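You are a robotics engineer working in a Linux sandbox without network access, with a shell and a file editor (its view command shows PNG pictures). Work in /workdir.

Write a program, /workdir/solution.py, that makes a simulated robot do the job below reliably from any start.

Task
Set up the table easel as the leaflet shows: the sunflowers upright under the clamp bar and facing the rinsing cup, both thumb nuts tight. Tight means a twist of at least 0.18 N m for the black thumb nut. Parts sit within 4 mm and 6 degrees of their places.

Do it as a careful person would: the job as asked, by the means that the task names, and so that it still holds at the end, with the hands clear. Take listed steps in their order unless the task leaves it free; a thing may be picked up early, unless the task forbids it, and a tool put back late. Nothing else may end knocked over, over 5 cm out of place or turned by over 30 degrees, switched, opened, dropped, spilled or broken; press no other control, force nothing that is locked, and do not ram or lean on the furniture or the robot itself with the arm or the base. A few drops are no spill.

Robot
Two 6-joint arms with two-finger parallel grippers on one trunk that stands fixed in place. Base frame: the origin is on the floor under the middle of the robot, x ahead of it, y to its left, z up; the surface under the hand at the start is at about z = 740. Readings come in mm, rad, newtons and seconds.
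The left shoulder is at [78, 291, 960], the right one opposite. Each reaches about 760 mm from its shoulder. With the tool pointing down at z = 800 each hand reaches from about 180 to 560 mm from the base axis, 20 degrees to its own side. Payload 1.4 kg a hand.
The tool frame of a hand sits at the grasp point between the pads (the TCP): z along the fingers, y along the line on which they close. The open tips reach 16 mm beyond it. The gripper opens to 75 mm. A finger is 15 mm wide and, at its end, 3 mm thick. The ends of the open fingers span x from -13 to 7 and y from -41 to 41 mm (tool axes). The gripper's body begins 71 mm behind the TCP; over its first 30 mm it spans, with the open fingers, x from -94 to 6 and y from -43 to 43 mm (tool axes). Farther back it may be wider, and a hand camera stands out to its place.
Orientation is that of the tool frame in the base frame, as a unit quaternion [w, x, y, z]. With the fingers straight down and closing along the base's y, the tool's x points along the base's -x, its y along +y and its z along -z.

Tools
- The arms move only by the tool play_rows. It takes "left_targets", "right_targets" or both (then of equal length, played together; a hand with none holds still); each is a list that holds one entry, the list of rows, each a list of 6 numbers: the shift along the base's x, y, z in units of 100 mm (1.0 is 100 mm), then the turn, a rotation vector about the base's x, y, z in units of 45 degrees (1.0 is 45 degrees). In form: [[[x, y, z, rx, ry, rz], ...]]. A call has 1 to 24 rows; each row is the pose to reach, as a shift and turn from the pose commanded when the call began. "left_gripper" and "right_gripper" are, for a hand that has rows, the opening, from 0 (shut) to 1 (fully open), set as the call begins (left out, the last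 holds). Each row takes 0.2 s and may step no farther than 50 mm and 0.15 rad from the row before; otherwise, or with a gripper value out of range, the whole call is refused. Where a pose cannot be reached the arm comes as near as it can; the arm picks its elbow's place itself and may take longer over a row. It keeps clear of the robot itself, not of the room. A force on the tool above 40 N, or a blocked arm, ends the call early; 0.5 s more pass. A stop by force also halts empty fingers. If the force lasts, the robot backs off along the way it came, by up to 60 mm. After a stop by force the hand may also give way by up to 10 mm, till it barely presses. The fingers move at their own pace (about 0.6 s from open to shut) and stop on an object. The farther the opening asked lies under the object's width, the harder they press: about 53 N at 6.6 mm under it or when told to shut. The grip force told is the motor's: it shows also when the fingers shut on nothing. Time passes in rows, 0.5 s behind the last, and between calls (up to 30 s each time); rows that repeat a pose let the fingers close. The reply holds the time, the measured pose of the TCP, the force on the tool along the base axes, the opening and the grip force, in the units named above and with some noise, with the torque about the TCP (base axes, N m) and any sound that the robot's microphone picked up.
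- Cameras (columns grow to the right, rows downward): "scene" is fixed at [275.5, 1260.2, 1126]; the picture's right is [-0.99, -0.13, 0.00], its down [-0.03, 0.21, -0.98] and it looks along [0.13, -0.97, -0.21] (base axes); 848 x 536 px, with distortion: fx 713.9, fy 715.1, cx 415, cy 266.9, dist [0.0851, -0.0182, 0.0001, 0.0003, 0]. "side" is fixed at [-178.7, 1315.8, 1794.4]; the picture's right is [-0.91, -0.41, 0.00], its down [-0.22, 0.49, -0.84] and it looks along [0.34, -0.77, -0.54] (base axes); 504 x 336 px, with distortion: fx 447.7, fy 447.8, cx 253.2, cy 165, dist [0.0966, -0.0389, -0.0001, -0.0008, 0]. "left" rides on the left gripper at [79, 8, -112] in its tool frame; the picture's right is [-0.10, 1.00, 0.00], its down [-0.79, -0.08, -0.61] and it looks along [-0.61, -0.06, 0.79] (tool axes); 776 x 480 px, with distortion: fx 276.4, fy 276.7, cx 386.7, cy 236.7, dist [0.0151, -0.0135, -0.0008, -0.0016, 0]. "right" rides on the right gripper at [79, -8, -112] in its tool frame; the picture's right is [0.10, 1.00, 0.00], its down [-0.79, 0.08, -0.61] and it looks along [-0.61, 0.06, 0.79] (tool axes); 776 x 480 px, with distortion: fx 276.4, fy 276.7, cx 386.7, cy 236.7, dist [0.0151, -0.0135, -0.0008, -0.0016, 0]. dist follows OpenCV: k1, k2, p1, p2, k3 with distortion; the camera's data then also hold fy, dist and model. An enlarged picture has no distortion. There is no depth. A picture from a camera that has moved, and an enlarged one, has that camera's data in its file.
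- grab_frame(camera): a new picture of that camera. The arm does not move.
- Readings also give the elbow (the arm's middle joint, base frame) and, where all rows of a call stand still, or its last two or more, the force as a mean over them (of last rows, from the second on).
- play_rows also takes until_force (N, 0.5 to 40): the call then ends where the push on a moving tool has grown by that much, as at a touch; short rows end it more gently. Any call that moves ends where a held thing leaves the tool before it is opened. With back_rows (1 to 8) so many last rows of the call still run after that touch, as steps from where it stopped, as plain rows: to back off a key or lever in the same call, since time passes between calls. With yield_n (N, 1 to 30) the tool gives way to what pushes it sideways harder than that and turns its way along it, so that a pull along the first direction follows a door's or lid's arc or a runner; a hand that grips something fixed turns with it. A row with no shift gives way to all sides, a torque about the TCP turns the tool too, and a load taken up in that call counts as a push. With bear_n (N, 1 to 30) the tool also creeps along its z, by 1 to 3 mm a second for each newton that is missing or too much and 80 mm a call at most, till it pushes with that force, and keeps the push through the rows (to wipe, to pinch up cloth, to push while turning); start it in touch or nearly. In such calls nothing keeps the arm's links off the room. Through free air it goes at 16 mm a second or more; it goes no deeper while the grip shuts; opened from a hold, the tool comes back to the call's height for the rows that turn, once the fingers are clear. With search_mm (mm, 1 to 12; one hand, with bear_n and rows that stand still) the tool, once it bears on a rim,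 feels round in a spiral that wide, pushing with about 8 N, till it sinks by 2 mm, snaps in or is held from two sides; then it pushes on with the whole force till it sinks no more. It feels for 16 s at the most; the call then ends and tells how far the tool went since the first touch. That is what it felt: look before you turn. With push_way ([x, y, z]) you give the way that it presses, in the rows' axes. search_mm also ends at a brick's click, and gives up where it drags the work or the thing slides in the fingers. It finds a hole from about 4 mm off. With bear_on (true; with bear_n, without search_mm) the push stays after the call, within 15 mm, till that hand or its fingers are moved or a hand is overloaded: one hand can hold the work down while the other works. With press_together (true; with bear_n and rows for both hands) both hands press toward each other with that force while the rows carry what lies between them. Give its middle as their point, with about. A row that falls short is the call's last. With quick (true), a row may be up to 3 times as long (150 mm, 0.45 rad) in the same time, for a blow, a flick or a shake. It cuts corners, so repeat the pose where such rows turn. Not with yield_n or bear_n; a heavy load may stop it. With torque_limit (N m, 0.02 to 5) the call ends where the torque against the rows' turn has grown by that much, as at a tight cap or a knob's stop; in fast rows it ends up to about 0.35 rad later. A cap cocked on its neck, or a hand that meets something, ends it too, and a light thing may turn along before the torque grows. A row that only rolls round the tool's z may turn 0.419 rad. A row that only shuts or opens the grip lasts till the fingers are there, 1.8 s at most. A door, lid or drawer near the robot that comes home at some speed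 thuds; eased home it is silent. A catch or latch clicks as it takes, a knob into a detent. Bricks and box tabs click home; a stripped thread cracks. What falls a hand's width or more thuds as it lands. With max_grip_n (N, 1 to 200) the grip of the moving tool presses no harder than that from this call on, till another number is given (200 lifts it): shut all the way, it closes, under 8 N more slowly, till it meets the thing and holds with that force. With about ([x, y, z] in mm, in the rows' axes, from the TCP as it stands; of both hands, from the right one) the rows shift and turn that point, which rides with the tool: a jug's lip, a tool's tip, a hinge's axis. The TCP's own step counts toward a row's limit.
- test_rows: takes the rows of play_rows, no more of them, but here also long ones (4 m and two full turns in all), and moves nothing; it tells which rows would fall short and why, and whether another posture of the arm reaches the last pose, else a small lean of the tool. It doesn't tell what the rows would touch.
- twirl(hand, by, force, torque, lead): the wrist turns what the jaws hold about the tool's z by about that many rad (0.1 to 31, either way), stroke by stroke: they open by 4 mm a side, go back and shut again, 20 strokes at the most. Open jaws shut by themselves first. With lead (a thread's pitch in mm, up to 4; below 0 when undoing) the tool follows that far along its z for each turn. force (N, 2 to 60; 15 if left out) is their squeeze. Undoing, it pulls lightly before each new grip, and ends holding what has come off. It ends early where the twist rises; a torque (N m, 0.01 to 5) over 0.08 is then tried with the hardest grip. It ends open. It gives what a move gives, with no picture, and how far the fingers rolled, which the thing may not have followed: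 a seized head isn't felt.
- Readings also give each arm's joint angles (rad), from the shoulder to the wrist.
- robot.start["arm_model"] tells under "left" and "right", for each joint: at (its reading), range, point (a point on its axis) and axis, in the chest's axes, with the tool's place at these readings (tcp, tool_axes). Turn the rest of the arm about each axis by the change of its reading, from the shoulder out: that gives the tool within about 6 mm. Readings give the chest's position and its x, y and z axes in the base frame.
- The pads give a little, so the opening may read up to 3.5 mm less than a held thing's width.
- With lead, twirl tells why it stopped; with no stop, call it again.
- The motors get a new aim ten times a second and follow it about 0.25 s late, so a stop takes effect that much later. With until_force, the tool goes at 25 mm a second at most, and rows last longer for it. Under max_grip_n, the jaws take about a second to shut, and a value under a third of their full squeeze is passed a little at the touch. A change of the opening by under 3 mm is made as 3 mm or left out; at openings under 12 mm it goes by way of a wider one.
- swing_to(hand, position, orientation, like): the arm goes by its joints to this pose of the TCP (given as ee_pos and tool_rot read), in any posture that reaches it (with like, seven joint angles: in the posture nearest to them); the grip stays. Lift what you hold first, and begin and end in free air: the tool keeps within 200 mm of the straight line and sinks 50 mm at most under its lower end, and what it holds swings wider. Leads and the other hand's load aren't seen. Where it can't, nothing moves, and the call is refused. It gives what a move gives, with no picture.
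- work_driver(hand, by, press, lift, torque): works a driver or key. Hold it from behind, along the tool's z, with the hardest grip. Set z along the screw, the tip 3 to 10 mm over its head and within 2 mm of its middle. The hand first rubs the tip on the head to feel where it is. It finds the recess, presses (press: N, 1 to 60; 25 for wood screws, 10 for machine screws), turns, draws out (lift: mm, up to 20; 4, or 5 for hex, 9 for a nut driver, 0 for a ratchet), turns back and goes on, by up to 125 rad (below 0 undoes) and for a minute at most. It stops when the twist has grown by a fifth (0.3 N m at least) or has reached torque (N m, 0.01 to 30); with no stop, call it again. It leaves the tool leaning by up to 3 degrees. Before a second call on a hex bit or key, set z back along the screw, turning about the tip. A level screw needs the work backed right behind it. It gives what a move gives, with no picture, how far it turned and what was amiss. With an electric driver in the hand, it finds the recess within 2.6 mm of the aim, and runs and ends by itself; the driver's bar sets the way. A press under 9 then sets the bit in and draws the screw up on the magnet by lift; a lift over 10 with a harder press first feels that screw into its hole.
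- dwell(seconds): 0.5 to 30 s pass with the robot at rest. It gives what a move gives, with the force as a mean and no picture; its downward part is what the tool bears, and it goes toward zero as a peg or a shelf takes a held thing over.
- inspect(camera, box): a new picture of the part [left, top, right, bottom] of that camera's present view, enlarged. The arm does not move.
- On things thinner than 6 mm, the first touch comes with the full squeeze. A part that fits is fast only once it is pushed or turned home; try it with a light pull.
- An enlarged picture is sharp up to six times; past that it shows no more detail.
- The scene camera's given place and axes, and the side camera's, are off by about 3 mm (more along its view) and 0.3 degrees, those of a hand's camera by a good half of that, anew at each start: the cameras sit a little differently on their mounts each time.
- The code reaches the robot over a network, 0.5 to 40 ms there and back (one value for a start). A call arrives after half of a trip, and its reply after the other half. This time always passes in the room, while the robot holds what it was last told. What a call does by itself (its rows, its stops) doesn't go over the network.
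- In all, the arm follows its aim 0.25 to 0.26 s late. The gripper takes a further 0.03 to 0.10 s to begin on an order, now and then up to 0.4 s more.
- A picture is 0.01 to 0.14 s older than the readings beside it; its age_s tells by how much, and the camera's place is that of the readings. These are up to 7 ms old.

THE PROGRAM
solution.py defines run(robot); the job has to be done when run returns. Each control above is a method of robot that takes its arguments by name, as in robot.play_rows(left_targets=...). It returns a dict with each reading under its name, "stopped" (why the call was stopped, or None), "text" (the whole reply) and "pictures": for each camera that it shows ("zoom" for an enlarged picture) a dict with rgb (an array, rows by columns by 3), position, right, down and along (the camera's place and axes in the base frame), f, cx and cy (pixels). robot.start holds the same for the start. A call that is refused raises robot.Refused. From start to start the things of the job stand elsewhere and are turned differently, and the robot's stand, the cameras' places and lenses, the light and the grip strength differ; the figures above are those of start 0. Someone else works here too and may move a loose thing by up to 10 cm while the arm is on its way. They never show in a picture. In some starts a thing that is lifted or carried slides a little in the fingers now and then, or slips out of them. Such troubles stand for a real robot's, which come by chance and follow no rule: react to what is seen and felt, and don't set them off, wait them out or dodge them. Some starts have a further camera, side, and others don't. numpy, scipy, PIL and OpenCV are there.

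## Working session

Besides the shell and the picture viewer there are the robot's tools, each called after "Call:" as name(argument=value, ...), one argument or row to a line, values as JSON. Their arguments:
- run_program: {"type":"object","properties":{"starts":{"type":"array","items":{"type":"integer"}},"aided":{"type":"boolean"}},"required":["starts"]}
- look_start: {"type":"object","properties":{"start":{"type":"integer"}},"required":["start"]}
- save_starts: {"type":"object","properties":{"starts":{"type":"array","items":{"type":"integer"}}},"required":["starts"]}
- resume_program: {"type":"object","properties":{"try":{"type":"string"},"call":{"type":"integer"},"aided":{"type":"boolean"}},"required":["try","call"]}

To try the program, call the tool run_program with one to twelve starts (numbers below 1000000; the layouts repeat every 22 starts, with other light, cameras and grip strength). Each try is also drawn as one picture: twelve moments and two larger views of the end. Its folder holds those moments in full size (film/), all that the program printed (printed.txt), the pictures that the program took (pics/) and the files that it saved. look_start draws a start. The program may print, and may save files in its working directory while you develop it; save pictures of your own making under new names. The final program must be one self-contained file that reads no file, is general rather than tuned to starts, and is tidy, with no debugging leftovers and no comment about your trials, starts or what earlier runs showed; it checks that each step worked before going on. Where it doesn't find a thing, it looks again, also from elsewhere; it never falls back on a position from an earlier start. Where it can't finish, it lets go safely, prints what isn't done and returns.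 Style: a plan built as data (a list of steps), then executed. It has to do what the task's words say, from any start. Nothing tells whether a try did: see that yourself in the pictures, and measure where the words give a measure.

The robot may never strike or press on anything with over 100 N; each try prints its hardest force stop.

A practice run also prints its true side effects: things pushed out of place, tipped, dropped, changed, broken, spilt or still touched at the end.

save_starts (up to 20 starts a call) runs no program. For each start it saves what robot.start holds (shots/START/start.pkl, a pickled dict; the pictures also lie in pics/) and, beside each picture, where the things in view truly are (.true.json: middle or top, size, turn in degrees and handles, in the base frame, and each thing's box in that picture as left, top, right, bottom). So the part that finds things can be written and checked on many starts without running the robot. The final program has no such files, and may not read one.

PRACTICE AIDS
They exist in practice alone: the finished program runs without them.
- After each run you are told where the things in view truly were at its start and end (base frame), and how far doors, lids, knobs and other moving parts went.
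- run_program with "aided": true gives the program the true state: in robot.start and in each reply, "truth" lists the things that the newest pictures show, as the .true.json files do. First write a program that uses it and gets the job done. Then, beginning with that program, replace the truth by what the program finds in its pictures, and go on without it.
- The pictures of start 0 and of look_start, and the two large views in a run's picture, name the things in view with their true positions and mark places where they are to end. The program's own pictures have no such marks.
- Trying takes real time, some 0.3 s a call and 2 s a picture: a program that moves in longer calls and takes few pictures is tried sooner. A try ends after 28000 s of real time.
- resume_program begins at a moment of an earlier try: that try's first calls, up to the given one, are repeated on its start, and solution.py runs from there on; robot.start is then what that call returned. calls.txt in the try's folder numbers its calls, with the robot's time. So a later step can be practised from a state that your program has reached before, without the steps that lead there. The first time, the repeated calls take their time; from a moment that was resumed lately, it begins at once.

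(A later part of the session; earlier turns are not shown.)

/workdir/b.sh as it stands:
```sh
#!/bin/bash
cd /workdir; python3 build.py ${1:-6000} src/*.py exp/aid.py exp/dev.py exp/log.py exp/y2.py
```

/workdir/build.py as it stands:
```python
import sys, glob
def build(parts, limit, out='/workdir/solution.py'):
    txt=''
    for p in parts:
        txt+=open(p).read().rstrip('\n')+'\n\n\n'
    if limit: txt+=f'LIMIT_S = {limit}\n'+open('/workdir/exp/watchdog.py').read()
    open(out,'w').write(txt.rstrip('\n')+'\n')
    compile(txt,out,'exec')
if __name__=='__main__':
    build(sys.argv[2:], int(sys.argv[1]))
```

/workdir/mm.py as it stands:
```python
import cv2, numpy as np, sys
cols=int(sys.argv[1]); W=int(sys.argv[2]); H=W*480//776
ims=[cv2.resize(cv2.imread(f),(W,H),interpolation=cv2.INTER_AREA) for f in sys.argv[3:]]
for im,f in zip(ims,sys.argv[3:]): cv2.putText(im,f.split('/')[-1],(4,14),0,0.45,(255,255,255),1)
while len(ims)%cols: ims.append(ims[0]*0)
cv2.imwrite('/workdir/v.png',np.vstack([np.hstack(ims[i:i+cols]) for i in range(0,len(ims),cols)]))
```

```bash
cd /workdir && ./b.sh 9000 && ls runs | tail -15 && for s in 0 2; do echo "#### $s"; awk '/=====.*first thumb/{f=1} f' runs/020_start$s/log.txt | grep -v "see " | cut -c1-190 | head -62; done
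```

```text
019_start3
019_start5
019_start6
019_start7
020_start0
020_start10
020_start11
020_start2
020_start3
020_start4
020_start5
020_start6
020_start7
020_start8
021_start0
#### 0
===== [396 419s 1608r] tighten the first thumb nut
[396 419s 1608r] grasp nut1 <left pad [ 0.  0. 14.] z [-0.  -0.6 -0.8] tilt 0 s -0.9>
     settle 1.03 
     grip 0 -> 26.7 26.2N t 431.2
   shut 26.7 26.2
   inhand [-1.64  0.08  1.37] [ 0.06 -0.1  -0.03] foot [452.66  67.31] -93.9 h -211.4 d [ -89.5  -163.58] r [ 0.09  0.24 9
[410 433s 1641r] bring left
[413 442s 1668r] station right nut1 arr(3, 6)
   inhand [-0.9   0.16  0.59] [ 0.18  0.25 -0.09] foot [451.14  66.73] -93.8 h 43.0 d [ 4.99 -1.93] r [ 0.43 -0.7  -0.43] 
## saved over_nut1 at call 418
[418 443s 1680r] align left nut1 8.60 0.50
   inhand [-1.19  0.18  0.99] [ 0.24 -0.06 -0.12] foot [452.39  67.03] -93.8 h 16.4 d [1.87 2.27] r [ 0.34 -0.4  -0.09] F 
     settle 1.47 h 10.3 d [-0.74 -1.08] r [-0.24  0.26 -0.07] F [ 0.1  0.2 -0.6] M [-0.02 -0.06 -0.01]
     bear 1 0N h 10.5 d [-1.24 -0.87] r [-0.19  0.11  0.16] F [ 2.  -2.1  1.9] M [0.09 0.09 0.04]
     bear 1 0N h 10.1 d [-1.03 -0.79] r [-0.17  0.14  0.07] F [ 3.4 -2.4  2.5] M [0.06 0.05 0.02]
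     bear 5 1N h 7.2 d [-0.56  0.06] r [-0.09  0.08 -0.03] F [-3.8  3.5 -3. ] M [-0.02  0.02  0.01]
     bear 5 1N h 6.6 d [-1.02  0.46] r [ 0.13  0.09 -0.16] F [-3.6  0.7  0.1] M [0.09 0.13 0.11]
     bear 5 1N h 6.5 d [-0.75  0.64] r [ 0.18  0.01 -0.08] F [-3.1  0.9  0.9] M [ 0.13  0.12 -0.02]
   inhand [-1.12  0.19  0.73] [ 0.22  0.14 -0.11] foot [452.72  67.76] -93.8 h 6.6 d [-0.19  0.04] r [-0.08 -0.17 -0.12] F
     bear 1 2N h 7.2 d [0.47 1.11] r [ 0.51  0.18 -7.61] F [ 4.1 -3.6  5.5] M [0.04 0.16 0.08]
     bear 5 2N h 6.3 d [0.91 1.9 ] r [  0.48  -0.29 -44.67] F [-5.   1.3 -1.7] M [-0.06 -0.03  0.13]
     bear 6 2N h 6.5 d [1.04 0.63] r [  0.5   -0.64 -89.61] F [-7.   0.3 -2.8] M [-0.02 -0.06  0.1 ]
     bear 1 -0N h 4.1 d [0.24 1.54] r [  0.1   -0.68 -89.87] F [-5.8  1.  -3.1] M [ 0.02 -0.05 -0.02]
   STROKE 0 90 h 6.3 easel turned -0.1 (np.float64(0.21302786104247973), 0.10337862349060814) stopped None
     settle 1.09 
     grip 0 -> 26.7 26.1N t 471.7
   shut 26.7 26.1
     bear 1 2N h 6.5 d [-0.85  0.93] r [ 0.04  0.37 -7.88] F [ 2.6 -2.8  2.9] M [ 0.09 -0.06  0.08]
     bear 6 2N h 6.3 d [-0.06  0.71] r [  0.46   0.2  -52.3 ] F [-2.1 -0.7  0.4] M [ 0.01 -0.07  0.1 ]
     bear 7 2N h 5.7 d [1.05 0.73] r [   0.66   -0.18 -104.69] F [-5.3 -0.1 -0.4] M [ 0.   -0.1   0.11]
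     bear 1 -0N h 5.6 d [0.8  0.54] r [   0.57   -0.17 -104.78] F [-3.5  0.6 -2.3] M [ 0.   -0.04  0.01]
   STROKE 1 105 h 5.7 easel turned -0.1 (np.float64(0.0037934724985940675), 0.0012711473953810606) stopped None
     settle 1.24 
     grip 0 -> 27.0 26.0N t 482.9
   shut 27.0 26.0
     bear 1 2N h 5.7 d [0.42 2.56] r [ 0.36  0.27 -7.35] F [0.2 0.2 0.6] M [-0.06  0.01  0.08]
     bear 6 2N h 6.5 d [1.16 1.38] r [  0.29  -0.31 -52.37] F [ 0.9 -0.8  0.8] M [-0.06 -0.03  0.13]
     bear 7 2N h 5.5 d [ 1.04 -0.  ] r [   0.43   -1.03 -104.81] F [-8.  -1.3  0.5] M [ 0.12 -0.07  0.13]
     bear 1 -0N h 4.1 d [ 0.3  -0.38] r [  -0.03   -1.6  -104.81] F [-2.6  0.4 -0.8] M [ 0.02 -0.01  0.03]
     DOUBT 464 nut1 0.69/5 -> 1.00/8 True moved 0.2
   STROKE 2 105 h 5.4 easel turned 0.0 (np.float64(0.39381138194270343), 0.36303674476661724) stopped None
     settle 0.62 
     grip 0 -> 26.7 26.2N t 495.3
   shut 26.7 26.2
     bear 1 2N h 6.2 d [-1.34  0.  ] r [-0.04  0.8  -8.04] F [ 3.3 -6.   4.3] M [0.07 0.07 0.13]
     bear 6 2N h 6.0 d [-1.07  1.08] r [  0.35   0.37 -52.28] F [ 1.1 -1.3  1.5] M [0.1  0.02 0.15]
     bear 7 2N h 5.3 d [0.27 1.1 ] r [   0.18   -0.17 -104.72] F [-3.2  0.   0.6] M [ 0.04 -0.07  0.06]
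     bear 1 -0N h 6.3 d [0.23 0.34] r [  -0.39   -0.68 -104.88] F [-3.8 -0.5 -1.8] M [ 0.01 -0.05 -0.03]
     DOUBT 473 nut1 0.66/6 -> 1.00/10 True moved 0.1
   STROKE 3 105 h 5.3 easel turned -0.0 (np.float64(0.2710084894263418), 0.13092724086147142) stopped None
     settle 0.64 
     grip 0 -> 27.0 25.9N t 506.6
   shut 27.0 25.9
     bear 1 2N h 5.9 d [-0.16  1.02] r [ 0.25  0.2  -7.29] F [ 3.8 -3.9  5.7] M [0.07 0.1  0.09]
     bear 6 2N h 5.9 d [-0.25  0.27] r [  0.22  -0.17 -52.25] F [-0.2 -0.9  0.4] M [ 0.   -0.07  0.14]
     bear 7 2N h 5.5 d [0.41 0.94] r [   0.33   -0.62 -104.65] F [-0.5 -1.7  1.1] M [ 0.06 -0.03  0.1 ]
     bear 1 -0N h 6.2 d [-0.36  1.85] r [  -0.02   -1.08 -104.54] F [-4.8 -0.7 -2.3] M [ 0.03 -0.06  0.04]
     DOUBT 481 nut1 0.76/7 -> 1.00/9 True moved 0.4
   STROKE 4 105 h 5.2 easel turned -0.0 (np.float64(0.28025948707699333), 0.22904491146167058) stopped None
     settle 1.20 
     grip 0 -> 26.7 26.2N t 518.1
   shut 26.7 26.2
#### 2
===== [339 354s 1304r] tighten the first thumb nut
[339 354s 1304r] grasp nut1 <left pad [ 0.  0. 14.] z [ 0.2 -0.7 -0.7] tilt 0 s -0.9>
     settle 0.21 
     grip 0 -> 26.5 28.5N t 363.3
   shut 26.5 28.5
   inhand [ 0.72  0.05 -0.49] [ 0.    0.26 -0.  ] foot [453.38  -6.19] -90.4 h -214.4 d [-151.9  -135.65] r [-0.3   0.59 9
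[350 365s 1335r] bring left
[352 372s 1359r] station right nut1 arr(3, 6)
     DOUBT 357 nut1 0.95/71 -> 0.95/71 False moved 0.0
   inhand [ 0.06 -0.09  1.  ] [ 0.19  0.16 -0.12] foot [453.29  -5.91] -90.4 h 40.4 d [-0.13  0.75] r [ 0.01 -0.48 -0.04] 
## saved over_nut1 at call 357
[357 374s 1373r] align left nut1 8.60 0.50
     DOUBT 362 nut1 1.00/43 -> 1.00/68 True moved 1.2
   inhand [-0.36  0.07  1.33] [-0.   -0.05  0.06] foot [453.33  -5.83] -90.4 h 12.5 d [-0.17  0.26] r [-0.35  0.46  0.13] 
     settle 1.12 h 12.6 d [-1.    0.48] r [ 0.25 -0.07  0.22] F [ 2.2 -3.8  2.2] M [0.07 0.03 0.08]
     bear 1 0N h 10.5 d [-0.61  0.61] r [0.07 0.11 0.2 ] F [-1.5  1.5 -0.2] M [0.04 0.03 0.05]
     bear 1 0N h 11.1 d [1.9  0.96] r [ 0.38 -0.17  0.  ] F [ 1.8 -2.6  1.4] M [ 0.02  0.02 -0.01]
     bear 1 0N h 10.2 d [1.3  0.72] r [ 0.38 -0.07 -0.11] F [ 3.6 -4.8  3. ] M [0.04 0.04 0.07]
     bear 1 0N h 10.2 d [0.92 1.02] r [ 0.39 -0.11  0.01] F [ 0.4 -1.5 -0.7] M [-0.03 -0.05 -0.02]
     bear 1 0N h 10.2 d [0.94 1.01] r [ 0.39 -0.11 -0.  ] F [ 1.6 -1.4  1.3] M [ 0.05  0.02 -0.03]
     bear 1 0N h 10.2 d [0.96 1.  ] r [ 0.4  -0.18  0.08] F [ 1.9 -0.5  0.7] M [-0.01 -0.04 -0.04]
     bear 1 0N h 10.2 d [0.96 1.  ] r [ 0.4  -0.17  0.08] F [ 1.  -2.4  0.9] M [-0.02 -0.05  0.03]
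     bear 1 0N h 10.1 d [0.94 0.98] r [ 0.39 -0.17  0.08] F [ 2.2 -2.2  1. ] M [-0.03 -0.04  0.03]
     bear 1 0N h 10.1 d [0.95 0.97] r [ 0.39 -0.17  0.08] F [ 1.8 -1.6  0.8] M [ 0.03 -0.02 -0.01]
     bear 1 0N h 10.1 d [0.95 0.97] r [ 0.39 -0.17  0.08] F [ 2.1 -1.9  0.5] M [ 0.02 -0.01  0.02]
   inhand [-0.01 -0.01  0.93] [ 0.09  0.   -0.02] foot [453.22  -5.91] -90.3 h 9.0 d [1.79 0.26] r [ 0.29 -0.14 -0.13] F [
     bear 1 2N h 10.5 d [0.93 1.28] r [ 0.54 -0.08 -7.52] F [ 3.5 -5.3  3.1] M [0.04 0.04 0.  ]
     bear 5 2N h 10.7 d [2.21 1.07] r [  0.65  -0.09 -45.04] F [ 1.5 -2.2  5.2] M [0.07 0.08 0.09]
     bear 6 2N h 10.0 d [2.14 0.23] r [  0.83  -0.35 -89.9 ] F [-5.6  1.1 -2.8] M [ 0.   -0.04  0.1 ]
     bear 1 -0N h 9.6 d [ 1.78 -0.37] r [  0.57  -0.42 -89.91] F [-4.   1.4 -1.5] M [0.06 0.02 0.  ]
     DOUBT 386 nut1 0.16/1 -> 0.16/1 False moved 0.0; post1 0.95/32 -> 0.95/32 False moved 0.0
tighten the first thumb nut: the nut is not where it was expected
[386 393s 1483r] recover 0
[387 395s 1493r] grasp nut1 <left pad [ 0.  0. 14.] z [ 0.5  0.3 -0.8] tilt 0 s -0.2>
     DOUBT 390 nut1 0.52/19 -> 0.62/22 False moved 0.9
tighten the first thumb nut: the nut is not where it was expected
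[390 397s 1500r] recover 1
[390 397s 1500r] grasp nut1 <left pad [ 0.  0. 14.] z [ 0.5  0.3 -0.8] tilt 0 s -0.2>
     DOUBT 393 nut1 0.64/26 -> 0.64/26 False moved 0.0
     DOUBT 395 nut1 0.03/2 -> 0.52/19 False moved 0.4
tighten the first thumb nut: the nut is not where it was expected
[395 400s 1513r] recover 2
[396 402s 1517r] grasp nut1 <left pad [ 0.  0. 14.] z [ 0.5  0.3 -0.8] tilt 0 s -0.2>
     DOUBT 399 nut1 0.66/31 -> 0.66/31 False moved 0.0
     DOUBT 401 nut1 0.03/2 -> 0.44/15 False moved 0.2
tighten the first thumb nut: the nut is not where it was expected
[401 405s 1527r] recover 3
[402 407s 1531r] grasp nut1 <left pad [ 0.  0. 14.] z [ 0.5  0.3 -0.8] tilt 0 s -0.2>
     DOUBT 405 nut1 0.66/24 -> 0.66/24 False moved 0.0
     DOUBT 407 nut1 0.05/2 -> 0.20/9 False moved 0.3
tighten the first thumb nut: the nut is not where it was expected
[407 410s 1542r] recover 4
[408 412s 1546r] grasp nut1 <left pad [ 0.  0. 14.] z [ 0.5  0.3 -0.8] tilt 0 s -0.2>
     DOUBT 411 nut1 0.66/24 -> 0.66/29 False moved 0.3
     DOUBT 413 nut1 0.07/3 -> 0.53/15 False moved 0.4
tighten the first thumb nut: the nut is not where it was expected
[413 415s 1557r] recover 5
```

```bash
cd /workdir && ls runs/020_start0 | grep -v -E "^(o[0-9]|case|step|over_)" ; for s in 0 4 10 11 8; do echo "#### $s"; grep -E "PROBE" runs/020_start$s/log.txt | awk '{ if ($2=="2.5") printf "\n"; printf "%s ", $3 }'; echo; grep STROKE runs/020_start$s/log.txt | awk '{printf "%s:%s%s ", $3,$5,($NF=="None"?"":"!")}'; echo; done; grep -E "STROKE|bear (6|7|8|9|10) 2N" runs/020_start0/log.txt | sed -n '48,80p' | cut -c1-150
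```

```text
calls.txt
film
film.png
log.txt
pics
printed.txt
solution.py
#### 0

0.15 0.32 0.48 0.44 0.36 0.38 0.35 0.37 0.3 0.25 0.17 0.19 0.17 0.39 0.5 0.47 0.61 0.56 0.43 0.37 0.32 
0.21 0.33 0.36 0.41 0.42 0.41 0.27 0.33 0.27 0.29 0.23 0.2 0.21 0.17 0.24 0.26 0.28 0.24 0.26 0.29 0.29 
90:6.3 105:5.7 105:5.4 105:5.3 105:5.2 105:5.8 105:5.7 105:5.1 105:4.7 105:3.8 105:4.0 105:3.7 105:2.3 105:1.9 105:1.7 105:1.7 105:1.4 105:1.2 105:0.8 105:0.5 105:0.0 105:0.0 105:0.3! 105:0.3 90:6.5! 90:6.2 90:6.1 90:6.0 90:5.9 90:5.3 90:5.3 90:4.9 90:4.6 90:4.3 90:4.1 90:3.7 90:3.8 90:3.5 90:3.2 90:2.7 90:2.4 90:2.2 90:2.1 90:1.9 90:1.6 90:1.3 90:1.0 90:0.7 90:0.7! 90:0.7 
#### 4

0.31 0.35 0.38 0.39 0.41 0.4 0.36 0.31 0.34 0.28 0.23 0.27 0.3 0.36 0.41 0.43 0.4 0.44 0.37 0.38 0.42 
0.34 0.39 0.29 0.35 0.24 0.23 0.32 0.21 0.18 0.23 0.21 0.31 0.47 0.45 0.54 0.4 0.39 0.37 0.37 0.43 0.45 
90:5.9 90:5.5 90:5.5 90:5.2 90:4.6 90:4.6 90:4.2 90:4.6 90:4.5 90:4.2 90:3.8 90:3.4 90:2.8 90:1.9 90:1.6 90:1.3 90:1.3 90:0.5 90:0.2 90:0.1 90:-0.6 90:-0.9 90:-0.9 90:-1.3 90:-1.8 90:-0.2! 90:-0.2 90:6.3! 105:6.0 105:5.6 105:5.4 105:5.0 105:4.8 105:4.3 105:4.1 105:3.7 105:3.2 105:3.0 105:3.0 105:2.7 105:2.2 105:1.9 105:1.5 105:1.2 105:1.3 105:1.0 105:0.7 105:0.4 105:0.9 105:-0.3! 105:0.5 
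#### 10

0.08 0.35 0.33 0.33 0.29 0.26 0.21 0.25 0.3 0.37 0.48 0.56 0.47 0.33 0.33 0.34 0.37 0.33 0.36 0.32 0.42 
0.08 0.24 0.38 0.27 0.34 0.34 0.38 0.34 0.33 0.27 0.19 0.35 0.35 0.29 0.28 0.27 0.26 0.28 0.25 0.28 0.27 
90:6.5 75:6.0 75:5.9 75:5.7 75:5.5 75:5.3 75:5.0 75:4.8 75:4.7 75:4.4 75:4.2 75:4.0 75:3.8 75:3.4 75:3.2 75:3.0 75:2.8 75:2.7 75:2.4 75:2.2 75:2.0 75:1.8 75:1.7 75:1.5 75:1.2 75:1.0 75:1.0 75:0.7 75:0.5 75:1.2! 75:1.2 90:6.3 90:6.1 90:5.9 90:5.6 90:5.4 90:5.2 90:5.0 90:4.7 90:4.5 90:4.2 90:4.0 90:3.8 90:3.5 90:3.2 90:2.9 90:2.7 90:2.5 90:2.3 90:1.9 90:1.7 90:1.5 90:1.2 90:0.9 90:0.7 90:0.8! 90:0.7 
#### 11

0.23 0.36 0.28 0.23 0.26 0.22 0.22 0.16 0.2 0.28 0.41 0.39 0.34 0.29 0.32 0.33 0.21 0.27 0.24 0.23 0.2 
0.0 0.16 0.12 0.22 0.28 0.32 0.29 0.21 0.37 0.36 0.2 0.23 0.23 0.16 0.15 0.27 0.26 0.54 
90:6.4 90:5.9 90:5.7 90:5.3 90:5.1 90:4.8 90:4.6 90:4.3 90:4.1 90:3.8 90:3.6 90:3.3 90:3.1 90:2.8 90:2.4 90:2.3 90:2.0 90:1.7 90:1.5 90:1.2 90:1.0 90:0.7 90:0.4 90:0.2 90:0.0 90:0.1! 90:0.2 90:6.9 105:6.8 105:6.4 105:6.1 105:5.8 105:5.5 105:5.3 105:5.1 105:4.7 105:4.2 105:4.1 105:3.7 105:3.5 105:3.2 105:3.0 105:2.7 105:2.3 105:2.0 105:1.8 105:1.5 105:1.4! 105:1.5 
#### 8

0.28 0.3 0.24 0.22 0.25 0.26 0.22 0.19 0.16 0.14 0.2 0.4 0.47 0.36 0.29 0.31 0.32 0.36 0.35 0.36 0.36 
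0.2 0.33 0.28 0.26 0.23 0.17 0.15 0.25 0.25 0.25 0.39 0.27 0.25 0.36 0.39 0.32 0.37 0.3 0.29 0.29 0.27 
90:6.1 90:6.0 90:5.7 90:5.4 90:5.8 90:5.4 90:5.3 90:5.1 90:5.0 90:5.0 90:4.1 90:3.7 90:3.9 90:3.7 90:3.7 90:3.4 90:3.2 90:1.7 90:1.5 90:1.3 90:1.0 90:0.7 90:0.6 90:0.4 90:0.5 90:0.6! 90:0.4 90:6.6 90:6.3 90:5.9 90:5.7 90:5.5 90:5.3 90:5.0 90:4.5 90:4.1 90:3.8 90:3.5 90:3.3 90:3.1 90:2.8 90:2.6 90:2.3 90:2.1 90:1.9 90:1.6 90:1.4 90:1.1 90:0.9 90:0.7 90:0.3 90:0.3 90:-1.4 
     bear 7 2N h 1.9 d [-0.53 -0.09] r [   0.22   -0.05 -104.25] F [-5.5 -0.3  0. ] M [ 0.05 -0.06  0.13]
   STROKE 15 105 h 1.7 easel turned 0.0 (np.float64(0.3912213442842848), 0.6423602783632648) stopped None
     bear 6 2N h 1.9 d [0.08 1.09] r [  0.6   -0.06 -51.57] F [-2.1 -0.5  0. ] M [-0.03 -0.08  0.17]
     bear 7 2N h 1.8 d [ 0.53 -0.29] r [  -0.06   -0.18 -104.63] F [-1.5 -0.3  0.4] M [-0.01 -0.02  0.06]
   STROKE 16 105 h 1.4 easel turned 0.0 (np.float64(0.3597245599268368), 0.5673113587828412) stopped None
     bear 6 2N h 2.1 d [-0.99  0.11] r [  0.36   0.2  -51.82] F [ 2.6 -2.4  3.7] M [0.11 0.18 0.12]
     bear 7 2N h 2.1 d [ 0.02 -0.07] r [  -0.01   -0.08 -104.5 ] F [-0.5 -0.1  2.7] M [ 0.08 -0.07  0.06]
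   STROKE 17 105 h 1.2 easel turned -0.0 (np.float64(0.4003467683312811), 0.484580885990882) stopped None
     bear 6 2N h 1.3 d [-0.5   1.05] r [  0.67   0.13 -51.44] F [ 1.5 -1.5  2. ] M [0.03 0.14 0.12]
     bear 7 2N h 0.5 d [0.29 0.54] r [   0.16   -0.28 -104.51] F [-8.1 -1.  -0.3] M [-0.04 -0.12  0.15]
   STROKE 18 105 h 0.8 easel turned -0.0 (np.float64(0.5675090528609049), 0.5207215899458063) stopped None
     bear 6 2N h 1.7 d [-0.69 -0.05] r [  0.37   0.05 -51.64] F [ 3.3 -2.3  3.9] M [0.06 0.18 0.08]
     bear 7 2N h 1.0 d [-0.27 -0.99] r [   0.15   -0.21 -104.49] F [-4.  -0.3  1.6] M [0.07 0.   0.15]
   STROKE 19 105 h 0.5 easel turned 0.1 (np.float64(0.541603672463472), 0.3112461927303847) stopped None
     bear 6 2N h 0.8 d [-1.3   0.72] r [  0.27  -0.13 -51.37] F [ 0.9 -1.3  0.2] M [-0.13  0.04  0.14]
     bear 7 2N h 0.1 d [-0.64  1.65] r [  -0.25   -0.46 -103.63] F [-7.  -0.1 -0.9] M [-0.01 -0.08  0.27]
   STROKE 20 105 h 0.0 easel turned -0.5 (np.float64(0.34317747759563344), 0.5193123724901) stopped None
     bear 6 2N h 0.1 d [-0.53  1.01] r [  0.59  -0.26 -51.02] F [ 3.5 -3.1  3.1] M [0.02 0.11 0.23]
     bear 7 2N h -0.9 d [-1.55  0.11] r [  -0.61   -0.74 -103.64] F [-7.4 -0.4  0.3] M [ 0.02 -0.09  0.32]
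   STROKE 21 105 h 0.0 easel turned -0.5 (np.float64(0.3371734565185956), 0.24225207076420785) stopped None
   STROKE 22 105 h 0.3 easel turned 1.0 (np.float64(0.40192299578979196), 0.20493899055602638) stopped stopped in row 1 (left hand): the torque grew b
   STROKE 23 105 h 0.3 easel turned -0.4 (np.float64(0.2170926894116944), 0.6480332739542897) stopped None
     bear 6 2N h 8.0 d [4.39 8.06] r [  2.49  -0.92 -67.22] F [4.1 3.1 2.5] M [-0.17  0.09  0.02]
   STROKE 0 90 h 6.5 easel turned 1.0 (np.float64(0.4369041908851346), 0.13667176314442792) stopped stopped in row 5 (right hand): the torque grew by 
     bear 6 2N h 7.0 d [-0.58 -0.68] r [ -0.02   1.17 -89.74] F [-3.4 -6.2 -0.6] M [ 0.1  -0.1   0.11]
   STROKE 1 90 h 6.2 easel turned -0.3 (np.float64(0.2283490525672823), 0.41207312913602856) stopped None
     bear 6 2N h 6.1 d [2.26 0.65] r [  0.28   1.47 -89.98] F [-3.3 -6.   0.3] M [-0.14 -0.11  0.07]
   STROKE 2 90 h 6.1 easel turned 0.2 (np.float64(0.5582527689712249), 0.4260763882217233) stopped None
     bear 6 2N h 7.1 d [-0.8   1.03] r [ -0.11   2.03 -89.54] F [2.  0.5 1.6] M [-0.05 -0.09  0.12]
   STROKE 3 90 h 6.0 easel turned 0.0 (np.float64(0.2429842533318441), 0.4870559654262878) stopped None
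     bear 6 2N h 6.6 d [0.91 0.89] r [  0.35   1.35 -89.48] F [0.6 0.4 2.2] M [-0.14  0.01  0.1 ]
   STROKE 4 90 h 5.9 easel turned -0.0 (np.float64(0.5867308753465562), 0.574327733633755) stopped None
     bear 6 2N h 6.2 d [ 0.23 -0.13] r [  0.42   1.15 -89.72] F [-3.1 -5.9  0.5] M [-0.04 -0.06  0.12]
```

```bash
cd /workdir && for s in 0 2 3 4 5 6 7 8 10 11; do echo "#### $s"; grep -n -E "^(put|slide|stand|tighten|set|find|making|take).*: " runs/020_start$s/log.txt | cut -c1-120 | head -5; done; for s in 4 5 7; do n=$(grep -n -m1 "the post is not where" runs/020_start$s/log.txt | cut -d: -f1); echo "#### $s"; sed -n "$((n-9)),$((n+1))p" runs/020_start$s/log.txt | cut -c1-200; done
```

```text
#### 0
278:slide the ledge down the uprights: the ledge does not go all the way down
#### 2
477:tighten the first thumb nut: the nut is not where it was expected
487:tighten the first thumb nut: the nut is not where it was expected
501:tighten the first thumb nut: the nut is not where it was expected
515:tighten the first thumb nut: the nut is not where it was expected
529:tighten the first thumb nut: the nut is not where it was expected
#### 3
807:tighten the first thumb nut: the nut is not where it was expected
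835:tighten the first thumb nut: the nut slipped out of the fingers
852:tighten the first thumb nut: found no way to take the nut to its place
854:tighten the first thumb nut: found no way to take the nut to its place
856:tighten the first thumb nut: found no way to take the nut to its place
#### 4
83:put the first upright into the foot: the post is not where it was expected
1134:set the rinsing cup in its recess: the foot is not where it was expected
#### 5
147:put the second upright into the foot: the post is not where it was expected
430:put the head bar on the studs: the head slipped out of the fingers
441:put the head bar on the studs: found no way to take the head to its place
443:put the head bar on the studs: found no way to take the head to its place
445:put the head bar on the studs: found no way to take the head to its place
#### 6
189:slide the ledge down the uprights: the ledge is not where it was expected
829:tighten the second thumb nut: the post is not where it was expected
867:tighten the second thumb nut: the fingers did not get hold of the nut
904:tighten the second thumb nut: the nut is not where it was expected
918:tighten the second thumb nut: the nut has moved
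#### 7
82:put the first upright into the foot: the post is not where it was expected
577:tighten the first thumb nut: the nut is not where it was expected
579:tighten the first thumb nut: found no way to take the nut to its place
581:tighten the first thumb nut: found no way to take the nut to its place
583:tighten the first thumb nut: found no way to take the nut to its place
#### 8
1241:set the rinsing cup in its recess: the cup is not where it was expected
1265:set the rinsing cup in its recess: the cup is not where it was expected
1289:set the rinsing cup in its recess: the cup is not where it was expected
1313:set the rinsing cup in its recess: the cup is not where it was expected
1337:set the rinsing cup in its recess: the cup is not where it was expected
#### 10
#### 11
#### 4
===== [38 44s 176r] put the first upright into the foot
[38 44s 177r] grasp post1 <left pad [ 0. -5. 80.] z [0.  1.  0.2] tilt 0 s -3.7>
     see 40 left foot:1.00 post1:0.97 post2:0.94 block:0.91 clamp:0.82 head:0.96 leaflet:0.73 canvas:0.97 cup:0.82 nut1:0.58 nut2:0.87
     see 41 scene foot:0.90 post1:0.98 post2:0.94 head:1.00 nut2:1.00
     see 43 left foot:1.00 post1:0.00 post2:0.94 block:0.93 head:0.99 nut2:0.97
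     see 43 left foot:1.00 post1:0.00 post2:0.94 block:0.93 head:0.99 nut2:0.97
     see 43 left foot:1.00 post1:0.18 post2:0.94 block:0.93 head:0.99 nut2:0.97
     DOUBT 43 post1 0.00/0 -> 0.18/12 False moved 0.0
[43 49s 191r] lose post1
put the first upright into the foot: the post is not where it was expected
[43 49s 191r] recover 0
#### 5
[79 81s 304r] grasp post2 <left pad [  0.  -4. 135.] z [0. 1. 0.] tilt 0 s -2.1>
     see 81 left foot:0.99 post2:0.02 head:1.00 leaflet:0.00 cup:0.85
     see 82 scene foot:0.96 post1:0.95 post2:0.13 block:0.96 clamp:0.98 head:1.00 leaflet:0.91 cup:0.79 nut1:1.00
     see 82 left foot:0.99 post2:0.25 head:1.00 leaflet:0.00 cup:0.85
     see 82 scene foot:0.96 post1:0.95 post2:0.39 block:0.96 clamp:0.98 head:1.00 leaflet:0.91 cup:0.79 nut1:1.00
     see 82 left foot:0.99 post2:0.25 head:1.00 leaflet:0.00 cup:0.85
     see 82 scene foot:0.96 post1:0.95 post2:0.40 block:0.96 clamp:0.98 head:1.00 leaflet:0.91 cup:0.79 nut1:1.00
     DOUBT 82 post2 0.13/14 -> 0.39/46 False moved 0.0
[82 86s 316r] lose post2
put the second upright into the foot: the post is not where it was expected
[82 86s 316r] recover 0
#### 7
===== [37 50s 195r] put the first upright into the foot
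[37 50s 195r] grasp post1 <left pad [  0.  -5. 105.] z [ 0.   1.  -0.2] tilt 0 s -0.7>
     see 39 left foot:0.97 post1:0.98 post2:0.98 head:0.99 cup:0.83 nut1:0.91 nut2:0.97
     see 40 scene foot:0.92 post1:0.97 post2:0.95 block:0.97 head:0.98 canvas:0.73 cup:0.74 nut1:0.98 nut2:0.98
     see 42 left post1:0.49 post2:0.98 head:1.00 nut2:0.91
     see 42 left post1:0.48 post2:0.98 head:1.00 nut2:0.91
     see 42 left post1:0.48 post2:0.98 head:1.00 nut2:0.91
     DOUBT 42 post1 0.49/19 -> 0.49/19 False moved 0.0
[42 54s 207r] lose post1
put the first upright into the foot: the post is not where it was expected
[42 54s 207r] recover 0
```

```bash
cd /workdir && echo "### 0"; sed -n '236,300p' runs/020_start0/log.txt | grep -v "see " | cut -c1-170; echo "### 6"; sed -n '180,192p' runs/020_start6/log.txt | cut -c1-170;  echo "### 4"; sed -n '1118,1136p' runs/020_start4/log.txt | cut -c1-200; echo "### 6"; sed -n '820,830p' runs/020_start6/log.txt | cut -c1-200
```

```text
### 0
     bear 2 -0N h 163.9 d [-1.43 -0.54] r [0.32 0.46 0.29] F [9.  2.8 1.3] M [-0.18  0.14  0.03]
     bear 2 -0N h 155.5 d [ 0.11 -0.46] r [0.14 0.   0.09] F [ 4.9  1.3 -0.1] M [-0.18  0.1   0.04]
     bear 2 -0N h 149.4 d [-0.26 -0.26] r [0.2  0.17 0.11] F [ 3.9  0.8 -0.4] M [-0.21 -0.01  0.02]
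     bear 2 -0N h 142.0 d [0.76 1.68] r [ 0.28  0.22 -0.1 ] F [0.6 0.5 0.1] M [-0.2   0.07  0.02]
     bear 2 -0N h 138.5 d [-2.99  1.3 ] r [0.42 1.09 0.18] F [-4.8 -2.5 -2.2] M [0.02 0.02 0.04]
     bear 2 -0N h 133.1 d [-0.9  -1.29] r [-0.2   0.65  0.14] F [3.3 0.7 1.4] M [-0.14  0.11  0.03]
     bear 2 -0N h 124.5 d [ 0.16 -1.76] r [-0.12  0.43  0.19] F [ 1.4  0.1 -0.5] M [-0.11  0.1   0.02]
     bear 2 -0N h 123.4 d [-1.38  0.65] r [0.46 0.82 0.15] F [2.5 0.  1.7] M [-0.03  0.15  0.02]
     bear 9 1N h 115.5 d [ 1.83 -2.06] r [-0.44 -0.42 -0.17] F [-1.8 -1.5 -2.1] M [-0.14  0.    0.  ]
     bear 2 -0N h 109.6 d [-0.1  -0.48] r [0.18 0.23 0.  ] F [ 0.2 -0.5  0.8] M [-0.19  0.07  0.02]
     bear 2 -0N h 105.7 d [-0.2   0.83] r [0.64 0.43 0.08] F [ 1.  -0.1  0.9] M [-0.09  0.11 -0.01]
     bear 2 -0N h 104.3 d [-0.89  0.97] r [0.78 0.64 0.13] F [2.7 0.3 2. ] M [-0.1   0.04  0.07]
     bear 9 1N h 96.5 d [ 1.77 -1.87] r [-0.58 -0.52 -0.09] F [ 1.9  0.4 -1.6] M [-0.19  0.09  0.01]
     bear 2 -0N h 90.0 d [ 0.38 -0.95] r [-0.04  0.05  0.03] F [ 1.2 -0.5  0.2] M [-0.19  0.07 -0.02]
     bear 2 -0N h 84.7 d [-0.07 -0.45] r [0.41 0.32 0.04] F [ 4.7  1.8 -0.7] M [-0.15  0.1   0.02]
     bear 2 -0N h 83.0 d [-0.44  0.32] r [0.67 0.48 0.03] F [0.7 0.3 0.7] M [-0.17  0.13 -0.03]
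     bear 9 1N h 76.4 d [ 1.83 -2.3 ] r [-0.39 -0.43  0.06] F [-7.  -2.4 -4. ] M [-0.15 -0.07 -0.06]
     bear 2 -0N h 74.0 d [-0.88  0.56] r [0.5  0.41 0.09] F [ 1.5  0.2 -0.3] M [-0.2   0.09  0.  ]
     bear 9 1N h 65.7 d [ 1.7  -1.63] r [-0.4 -0.4 -0.1] F [-0.2 -0.6 -2.9] M [-0.19  0.02 -0.03]
     bear 2 -0N h 64.4 d [-0.41  0.72] r [ 0.44  0.3  -0.03] F [0.4 0.6 0.9] M [-0.24  0.06 -0.02]
     bear 9 1N h 58.3 d [ 1.73 -2.31] r [-0.35 -0.45  0.16] F [-4.5 -2.6 -0.3] M [-0.15  0.02  0.  ]
     bear 2 -0N h 55.4 d [-0.44  0.48] r [0.54 0.33 0.06] F [ 1.6 -0.3  0.9] M [-0.24  0.09  0.03]
     bear 9 1N h 51.6 d [ 1.17 -2.16] r [ 0.   -0.16  0.07] F [ 0.3 -0.3 -1.8] M [-0.16  0.05  0.03]
     bear 2 -0N h 49.5 d [-0.33 -0.17] r [0.66 0.48 0.09] F [-0.3  0.2  0.9] M [-0.23  0.02 -0.02]
     bear 9 1N h 48.0 d [ 0.29 -1.63] r [0.01 0.12 0.03] F [-5.7 -2.7 -1.4] M [-0.01 -0.05 -0.01]
     bear 2 -0N h 46.9 d [-0.72  0.47] r [0.62 0.56 0.06] F [ 0.4 -0.6  1.1] M [-0.13  0.12  0.  ]
     bear 9 1N h 42.8 d [-0.82 -1.48] r [0.13 0.56 0.17] F [-1.   0.1 -1.5] M [-0.11  0.04  0.  ]
     bear 2 -0N h 42.9 d [-1.62  0.01] r [0.4  0.69 0.17] F [ 0.2 -0.8  1. ] M [-0.17  0.08  0.03]
     bear 9 1N h 42.4 d [-1.47 -0.23] r [0.21 0.6  0.16] F [-2.8 -1.4 -0.1] M [-0.1  -0.03 -0.02]
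   inhand [-1.12  0.04 -1.63] [ 0.57  0.03 -0.18] foot [452.87  68.41] -94.0 h 40.7 d [-0.8   0.18] r [ 0.56  0.36 -0.02] 
     bear 9 2N h 35.2 d [-0.23 -0.91] r [ 0.19 -0.01  0.28] F [ 0.4  0.4 -2.5] M [0.24 0.   0.01]
     bear 2 -0N h 32.5 d [0.25 0.65] r [0.35 0.28 0.15] F [ 0.4 -0.2  1.1] M [-0.23  0.11  0.02]
     bear 9 1N h 28.4 d [ 0.69 -1.14] r [-0.1   0.18  0.21] F [-2.4 -1.5 -0.9] M [-0.16 -0.1   0.  ]
     bear 2 -0N h 26.1 d [0.1  0.13] r [ 0.23  0.54 -0.1 ] F [ 0.6 -0.1  0. ] M [-0.16  0.09  0.06]
     bear 9 1N h 23.8 d [ 0.03 -1.53] r [0.06 0.23 0.01] F [-1.5 -0.8 -1.3] M [-0.08  0.01 -0.01]
     bear 2 -0N h 20.8 d [ 0.03 -0.29] r [ 0.52  0.38 -0.06] F [ 2.8  0.1 -0.5] M [-0.18  0.1   0.06]
     bear 9 1N h 17.6 d [ 0.08 -1.61] r [0.14 0.12 0.35] F [ 0.4 -0.1 -1.1] M [-0.09 -0.03 -0.03]
     bear 2 -0N h 15.2 d [-0.4  -0.35] r [0.48 0.36 0.23] F [ 0.3 -0.5  0.2] M [-0.13  0.11  0.02]
slide the ledge down the uprights: the ledge does not go all the way down
[244 274s 1097r] recover 0
[244 274s 1097r] release right foot
     bear 1 -0N h 14.0 d [ 0.02 -1.1 ] r [0.35 0.27 0.23] F [ 4.6  1.6 -1.3] M [-0.12 -0.02  0.02]
     grip 64 -> 63.8 0.0N t 275.6
[247 277s 1108r] trace ledge
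   SEATED ledge [0.45 1.7 ] [-0.02  0.08 66.3 ] rot [ 1.69 -0.    0.16] sd [0.08 0.11 0.08] [0.05 0.11 0.05]
## saved step05 at call 255
===== [255 277s 1126r] stand the canvas in the ledge
[255 277s 1127r] grasp canvas <right pad [-15.   0. 118.] z [-0.6  0.  -0.8] tilt 0 s -0.7>
### 6
[130 126s 481r] grasp ledge <right pad [  0. -11.  14.] z [ 0.3  0.  -1. ] tilt 0 s -3.1>
     see 133 right ledge:0.08 block:0.94 clamp:1.00
     see 134 scene post1:0.95 post2:1.00 ledge:0.05 clamp:0.98
     see 134 right ledge:0.13 block:0.94 clamp:1.00
     see 134 scene post1:0.95 post2:1.00 ledge:0.15 clamp:0.98
     see 134 right ledge:0.27 block:0.94 clamp:1.00
     see 134 scene post1:0.95 post2:1.00 ledge:0.32 clamp:0.98
     DOUBT 134 ledge 0.08/14 -> 0.32/70 False moved 0.0
[134 136s 504r] lose ledge
slide the ledge down the uprights: the ledge is not where it was expected
[134 136s 504r] recover 0
     see 139 left post1:0.95 post2:1.00 leaflet:1.00
     see 139 right block:0.98 clamp:1.00 canvas:1.00
### 4
[920 1124s 4689r] bring left
[921 1128s 4701r] station right cup arr(3, 6)
     see 925 scene foot:0.15 ledge:0.19 block:0.17 clamp:0.18 canvas:0.25 cup:1.00
     see 926 right foot:0.15 ledge:0.38 canvas:0.70 cup:0.53
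     see 927 left foot:0.18 post1:0.37 post2:0.34 ledge:0.17 canvas:0.69 cup:0.84
     see 928 side foot:0.21 post1:0.23 post2:0.57 ledge:0.41 clamp:0.27 head:0.33 canvas:0.57
     see 928 scene foot:0.15 ledge:0.20 block:0.17 clamp:0.18 canvas:0.27 cup:1.00
     see 928 right foot:0.17 ledge:0.39 canvas:0.53 cup:0.53
     see 928 left foot:0.13 post1:0.44 post2:0.62 ledge:0.16 canvas:0.75 cup:0.85
     see 928 side foot:0.30 post1:0.29 post2:0.60 ledge:0.32 clamp:0.22 head:0.30 canvas:0.52 cup:0.17
     see 928 scene foot:0.14 ledge:0.32 block:0.17 clamp:0.19 canvas:0.26 cup:1.00
     see 928 right foot:0.20 ledge:0.48 canvas:0.68 cup:0.94
     see 928 left foot:0.17 post1:0.41 post2:0.78 ledge:0.15 canvas:0.22 cup:0.81
     see 928 side foot:0.35 post1:0.00 post2:0.28 ledge:0.21 clamp:0.33 head:0.44 canvas:0.58
     DOUBT 928 foot 0.21/66 -> 0.35/73 False moved 11.3
[928 1133s 4724r] lose foot
set the rinsing cup in its recess: the foot is not where it was expected
[928 1133s 4724r] recover 0
     see 932 left post1:0.36 post2:0.43 ledge:0.28 leaflet:1.00 canvas:0.60 cup:0.92
### 6
   shut 26.8 26.0
     bear 1 2N h 5.6 d [-1.11  0.55] r [ 0.49 -0.07 -7.99] F [-0.3 -1.6  1.1] M [-0.02  0.06  0.09]
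     bear 6 2N h 6.0 d [0.05 0.35] r [  0.73  -0.29 -52.4 ] F [ 0.4 -0.6  1. ] M [-0.06  0.05  0.1 ]
     bear 7 2N h 5.1 d [-0.12  0.29] r [   0.93   -0.02 -105.2 ] F [-6.7 -5.7  0.3] M [0.01 0.02 0.16]
     bear 1 -0N h 4.8 d [0.1 0.7] r [   1.33    0.2  -105.57] F [-1.2 -1.5 -1.1] M [-0.01  0.01  0.04]
     see 692 left post1:0.95 post2:0.23 clamp:0.93 head:0.98 nut1:1.00
     see 692 left post1:0.91 post2:0.54 clamp:0.69 head:0.76 nut1:0.81
     see 692 left post1:0.91 post2:0.49 clamp:0.68 head:0.78 nut1:0.81
     DOUBT 692 post2 0.23/6 -> 0.54/13 False moved 1.4
tighten the second thumb nut: the post is not where it was expected
[692 758s 3020r] recover 0
```

```bash
cd /workdir && sed -n '1085,1119p;1136,1175p' runs/020_start4/log.txt | cut -c1-220; python3 mm.py 2 1300 runs/020_start4/o0925.jpg runs/020_start4/o0926.jpg runs/020_start4/o0927.jpg runs/020_start4/o0928_0.jpg
```

```text
   PROBE 45.0 0.37 
     bear 1 5N h -1.5 d [-5.86 -0.44] r [  0.21   0.69 -45.14] F [ 1.1 -2.6  8.4] M [0.03 0.21 0.37]
   PROBE 47.5 0.37 
     bear 1 5N h -1.7 d [-5.71 -0.72] r [ -0.02   0.72 -47.8 ] F [ 1.3 -1.1  7.9] M [0.05 0.21 0.43]
   PROBE 50.0 0.43 
     bear 1 5N h -1.8 d [-5.47 -1.22] r [ -0.06   0.66 -49.96] F [ 0.2 -1.1  9.4] M [0.17 0.21 0.45]
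   PROBE 52.5 0.45 
     bear 1 -0N h -5.2 d [-3.25 -2.96] r [ -0.32  -0.26 -50.1 ] F [-1.  -0.2  1.3] M [-0.03 -0.04  0.  ]
     see 907 scene post1:0.10 block:0.15 clamp:0.22 head:0.19 canvas:0.69 nut1:0.21 nut2:0.71
     see 908 left post1:0.19 post2:0.73 clamp:0.42 head:0.41 leaflet:0.89 canvas:0.09 nut1:0.00 nut2:1.00
     see 908 scene post1:0.10 block:0.15 clamp:0.24 head:0.19 canvas:0.69 nut1:0.21 nut2:0.94
     see 908 left post1:0.05 post2:0.62 clamp:0.35 head:0.42 leaflet:0.81 canvas:0.10 nut1:0.00 nut2:0.94
     see 908 scene post1:0.10 block:0.15 clamp:0.24 head:0.19 canvas:0.69 nut1:0.18 nut2:0.93
     see 908 left post1:0.30 post2:0.68 clamp:0.45 head:0.44 leaflet:0.81 canvas:0.09 nut1:0.00 nut2:0.94
     DOUBT 908 post2 0.73/7 -> 0.68/9 False moved 1.4
   STROKE 23 105 h 0.5 easel turned 1.8 (np.float64(1.2079444112579851), 0.1365039443815598) stopped None
## saved step10 at call 909
===== [909 1114s 4657r] set the rinsing cup in its recess
[909 1114s 4657r] grasp cup <left pad [ 0.  0. 35.] z [ 0.6  0.  -0.8] tilt 0 s -0.1>
     see 911 left cup:0.72
     see 912 scene cup:0.53
     see 912 left cup:0.75
     see 912 scene cup:0.75
     see 912 left cup:0.75
     see 912 scene cup:0.74
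     DOUBT 912 cup 0.72/70 -> 0.75/79 False moved 1.5
     see 914 left leaflet:1.00 cup:0.90
     settle 0.51 
     grip 0 -> 46.8 16.9N t 1122.3
   shut 46.8 16.9
     see 919 left leaflet:1.00 cup:0.89
     see 920 scene cup:1.00
   inhand [-0.31  0.17 -0.3 ] [-0.2   0.19  0.09] foot [ 503.58 -209.39] -132.6 h 34.2 d [-291.7  -278.91] r [ -0.93   0.8  1
[920 1124s 4689r] bring left
[921 1128s 4701r] station right cup arr(3, 6)
     see 932 left post1:0.36 post2:0.43 ledge:0.28 leaflet:1.00 canvas:0.60 cup:0.92
     see 932 right post2:0.57 ledge:0.46 block:0.44 clamp:0.55 leaflet:0.86 canvas:0.51 cup:0.63
     see 932 scene post1:0.36 ledge:0.44 block:0.27 clamp:0.38 head:0.34 leaflet:0.99 canvas:0.40 cup:1.00 nut1:0.60 nut2:0.69
     see 932 side post1:0.15 post2:0.59 ledge:0.24 block:0.20 clamp:0.20 head:0.23 leaflet:0.76 canvas:0.38 nut1:0.00 nut2:0.47
     see 933 left foot:0.92
     see 933 right foot:0.86
     see 933 scene foot:0.83
     see 933 side foot:0.27
   scanned: foot[506,-205,760]-158 leaflet[824,-183,872]-85 canvas[507,-208,882]-158 block[647,-451,749]-98 ledge[512,-218,819]-158 post1[571,-206,873]-158 post2[460,-251,872]-157 clamp[511,-217,949]-158 head[515,-227,98
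[933 1133s 4743r] bring left
[935 1142s 4756r] station right cup arr(3, 6)
     see 937 scene foot:0.94 ledge:0.91 block:0.27 canvas:0.98 cup:0.80
     see 938 right foot:0.99 post2:0.92 ledge:0.81 cup:1.00
     see 939 left foot:0.92 post1:0.81 post2:0.65 ledge:0.75 canvas:0.87 cup:0.71
     see 940 side foot:0.97 post1:0.91 post2:0.76 ledge:0.78 clamp:0.87 head:0.94 canvas:0.96 nut2:0.76
     see 940 left foot:0.92 post1:0.72 ledge:0.73 canvas:0.40 cup:0.80
     see 940 scene foot:0.94 ledge:0.90 block:0.27 canvas:0.97 cup:0.78
     see 940 right foot:0.99 post2:0.92 ledge:0.82 cup:0.88
     see 940 side foot:0.94 post1:0.91 post2:0.72 ledge:0.78 clamp:0.88 head:0.94 canvas:0.96 nut2:0.77
     see 940 left foot:0.92 post1:0.72 ledge:0.73 canvas:0.40 cup:0.80
     see 940 scene foot:0.94 ledge:0.90 block:0.27 canvas:0.97 cup:0.78
     see 940 right foot:0.99 post2:0.92 ledge:0.82 cup:0.88
     see 940 side foot:0.94 post1:0.91 post2:0.72 ledge:0.78 clamp:0.86 head:0.94 canvas:0.96 nut2:0.77
     DOUBT 940 cup 1.00/78 -> 1.00/78 False moved 0.0
   inhand [1.64 0.32 0.53] [-0.06  0.15  0.03] foot [ 515.67 -228.29] -157.9 h 40.6 d [4.   2.28] r [-0.65  0.32  0.2 ] F 
## saved over_cup at call 940
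[940 1145s 4767r] align left cup 8.00 0.70
     see 942 scene foot:0.95 ledge:0.90 block:0.17 canvas:0.95 cup:0.80
     see 943 right foot:1.00 ledge:0.74 cup:1.00
     see 944 left foot:0.96 post1:0.10 ledge:0.80 leaflet:0.00 cup:0.76
     see 945 side foot:0.99 post1:0.87 post2:0.79 ledge:0.81 clamp:0.80 head:0.92 canvas:0.97 nut2:1.00
   inhand [1.74 0.32 0.98] [-0.05  0.06  0.02] foot [ 515.73 -228.31] -157.9 h 9.6 d [ 2.75 -0.78] r [-0.43 -0.03 -0.39] F
     settle 0.51 h 10.9 d [-0.09  0.22] r [ 0.03  0.18 -0.21] F [ 5.5 -6.  -1.3] M [-0.02 -0.04  0.11]
[947 1148s 4780r] sink left cup 11.00 10.00
[947 1148s 4780r] sink left cup 3.00 2.50
     bear 2 -0N h 8.6 d [ 0.08 -0.77] r [-0.04 -0.25  0.  ] F [ 0.9 -1.3  0. ] M [ 0.04 -0.01  0.  ]
     bear 2 -0N h 8.1 d [-1.56  0.78] r [0.19 0.3  0.06] F [ 2.5 -1.6  0.9] M [0.04 0.1  0.  ]
     bear 9 1N h -1.5 d [-1.82 -1.15] r [-0.41  0.24  0.48] F [-1.4  1.1 -1.5] M [-0.04  0.   -0.09]
[950 1153s 4798r] sink left cup 0 10.00
     bear 2 4N h -2.8 d [0.97 1.92] r [ 0.32  0.09 -0.04] F [ 5.6 -4.5  7.3] M [0.09 0.13 0.03]
```

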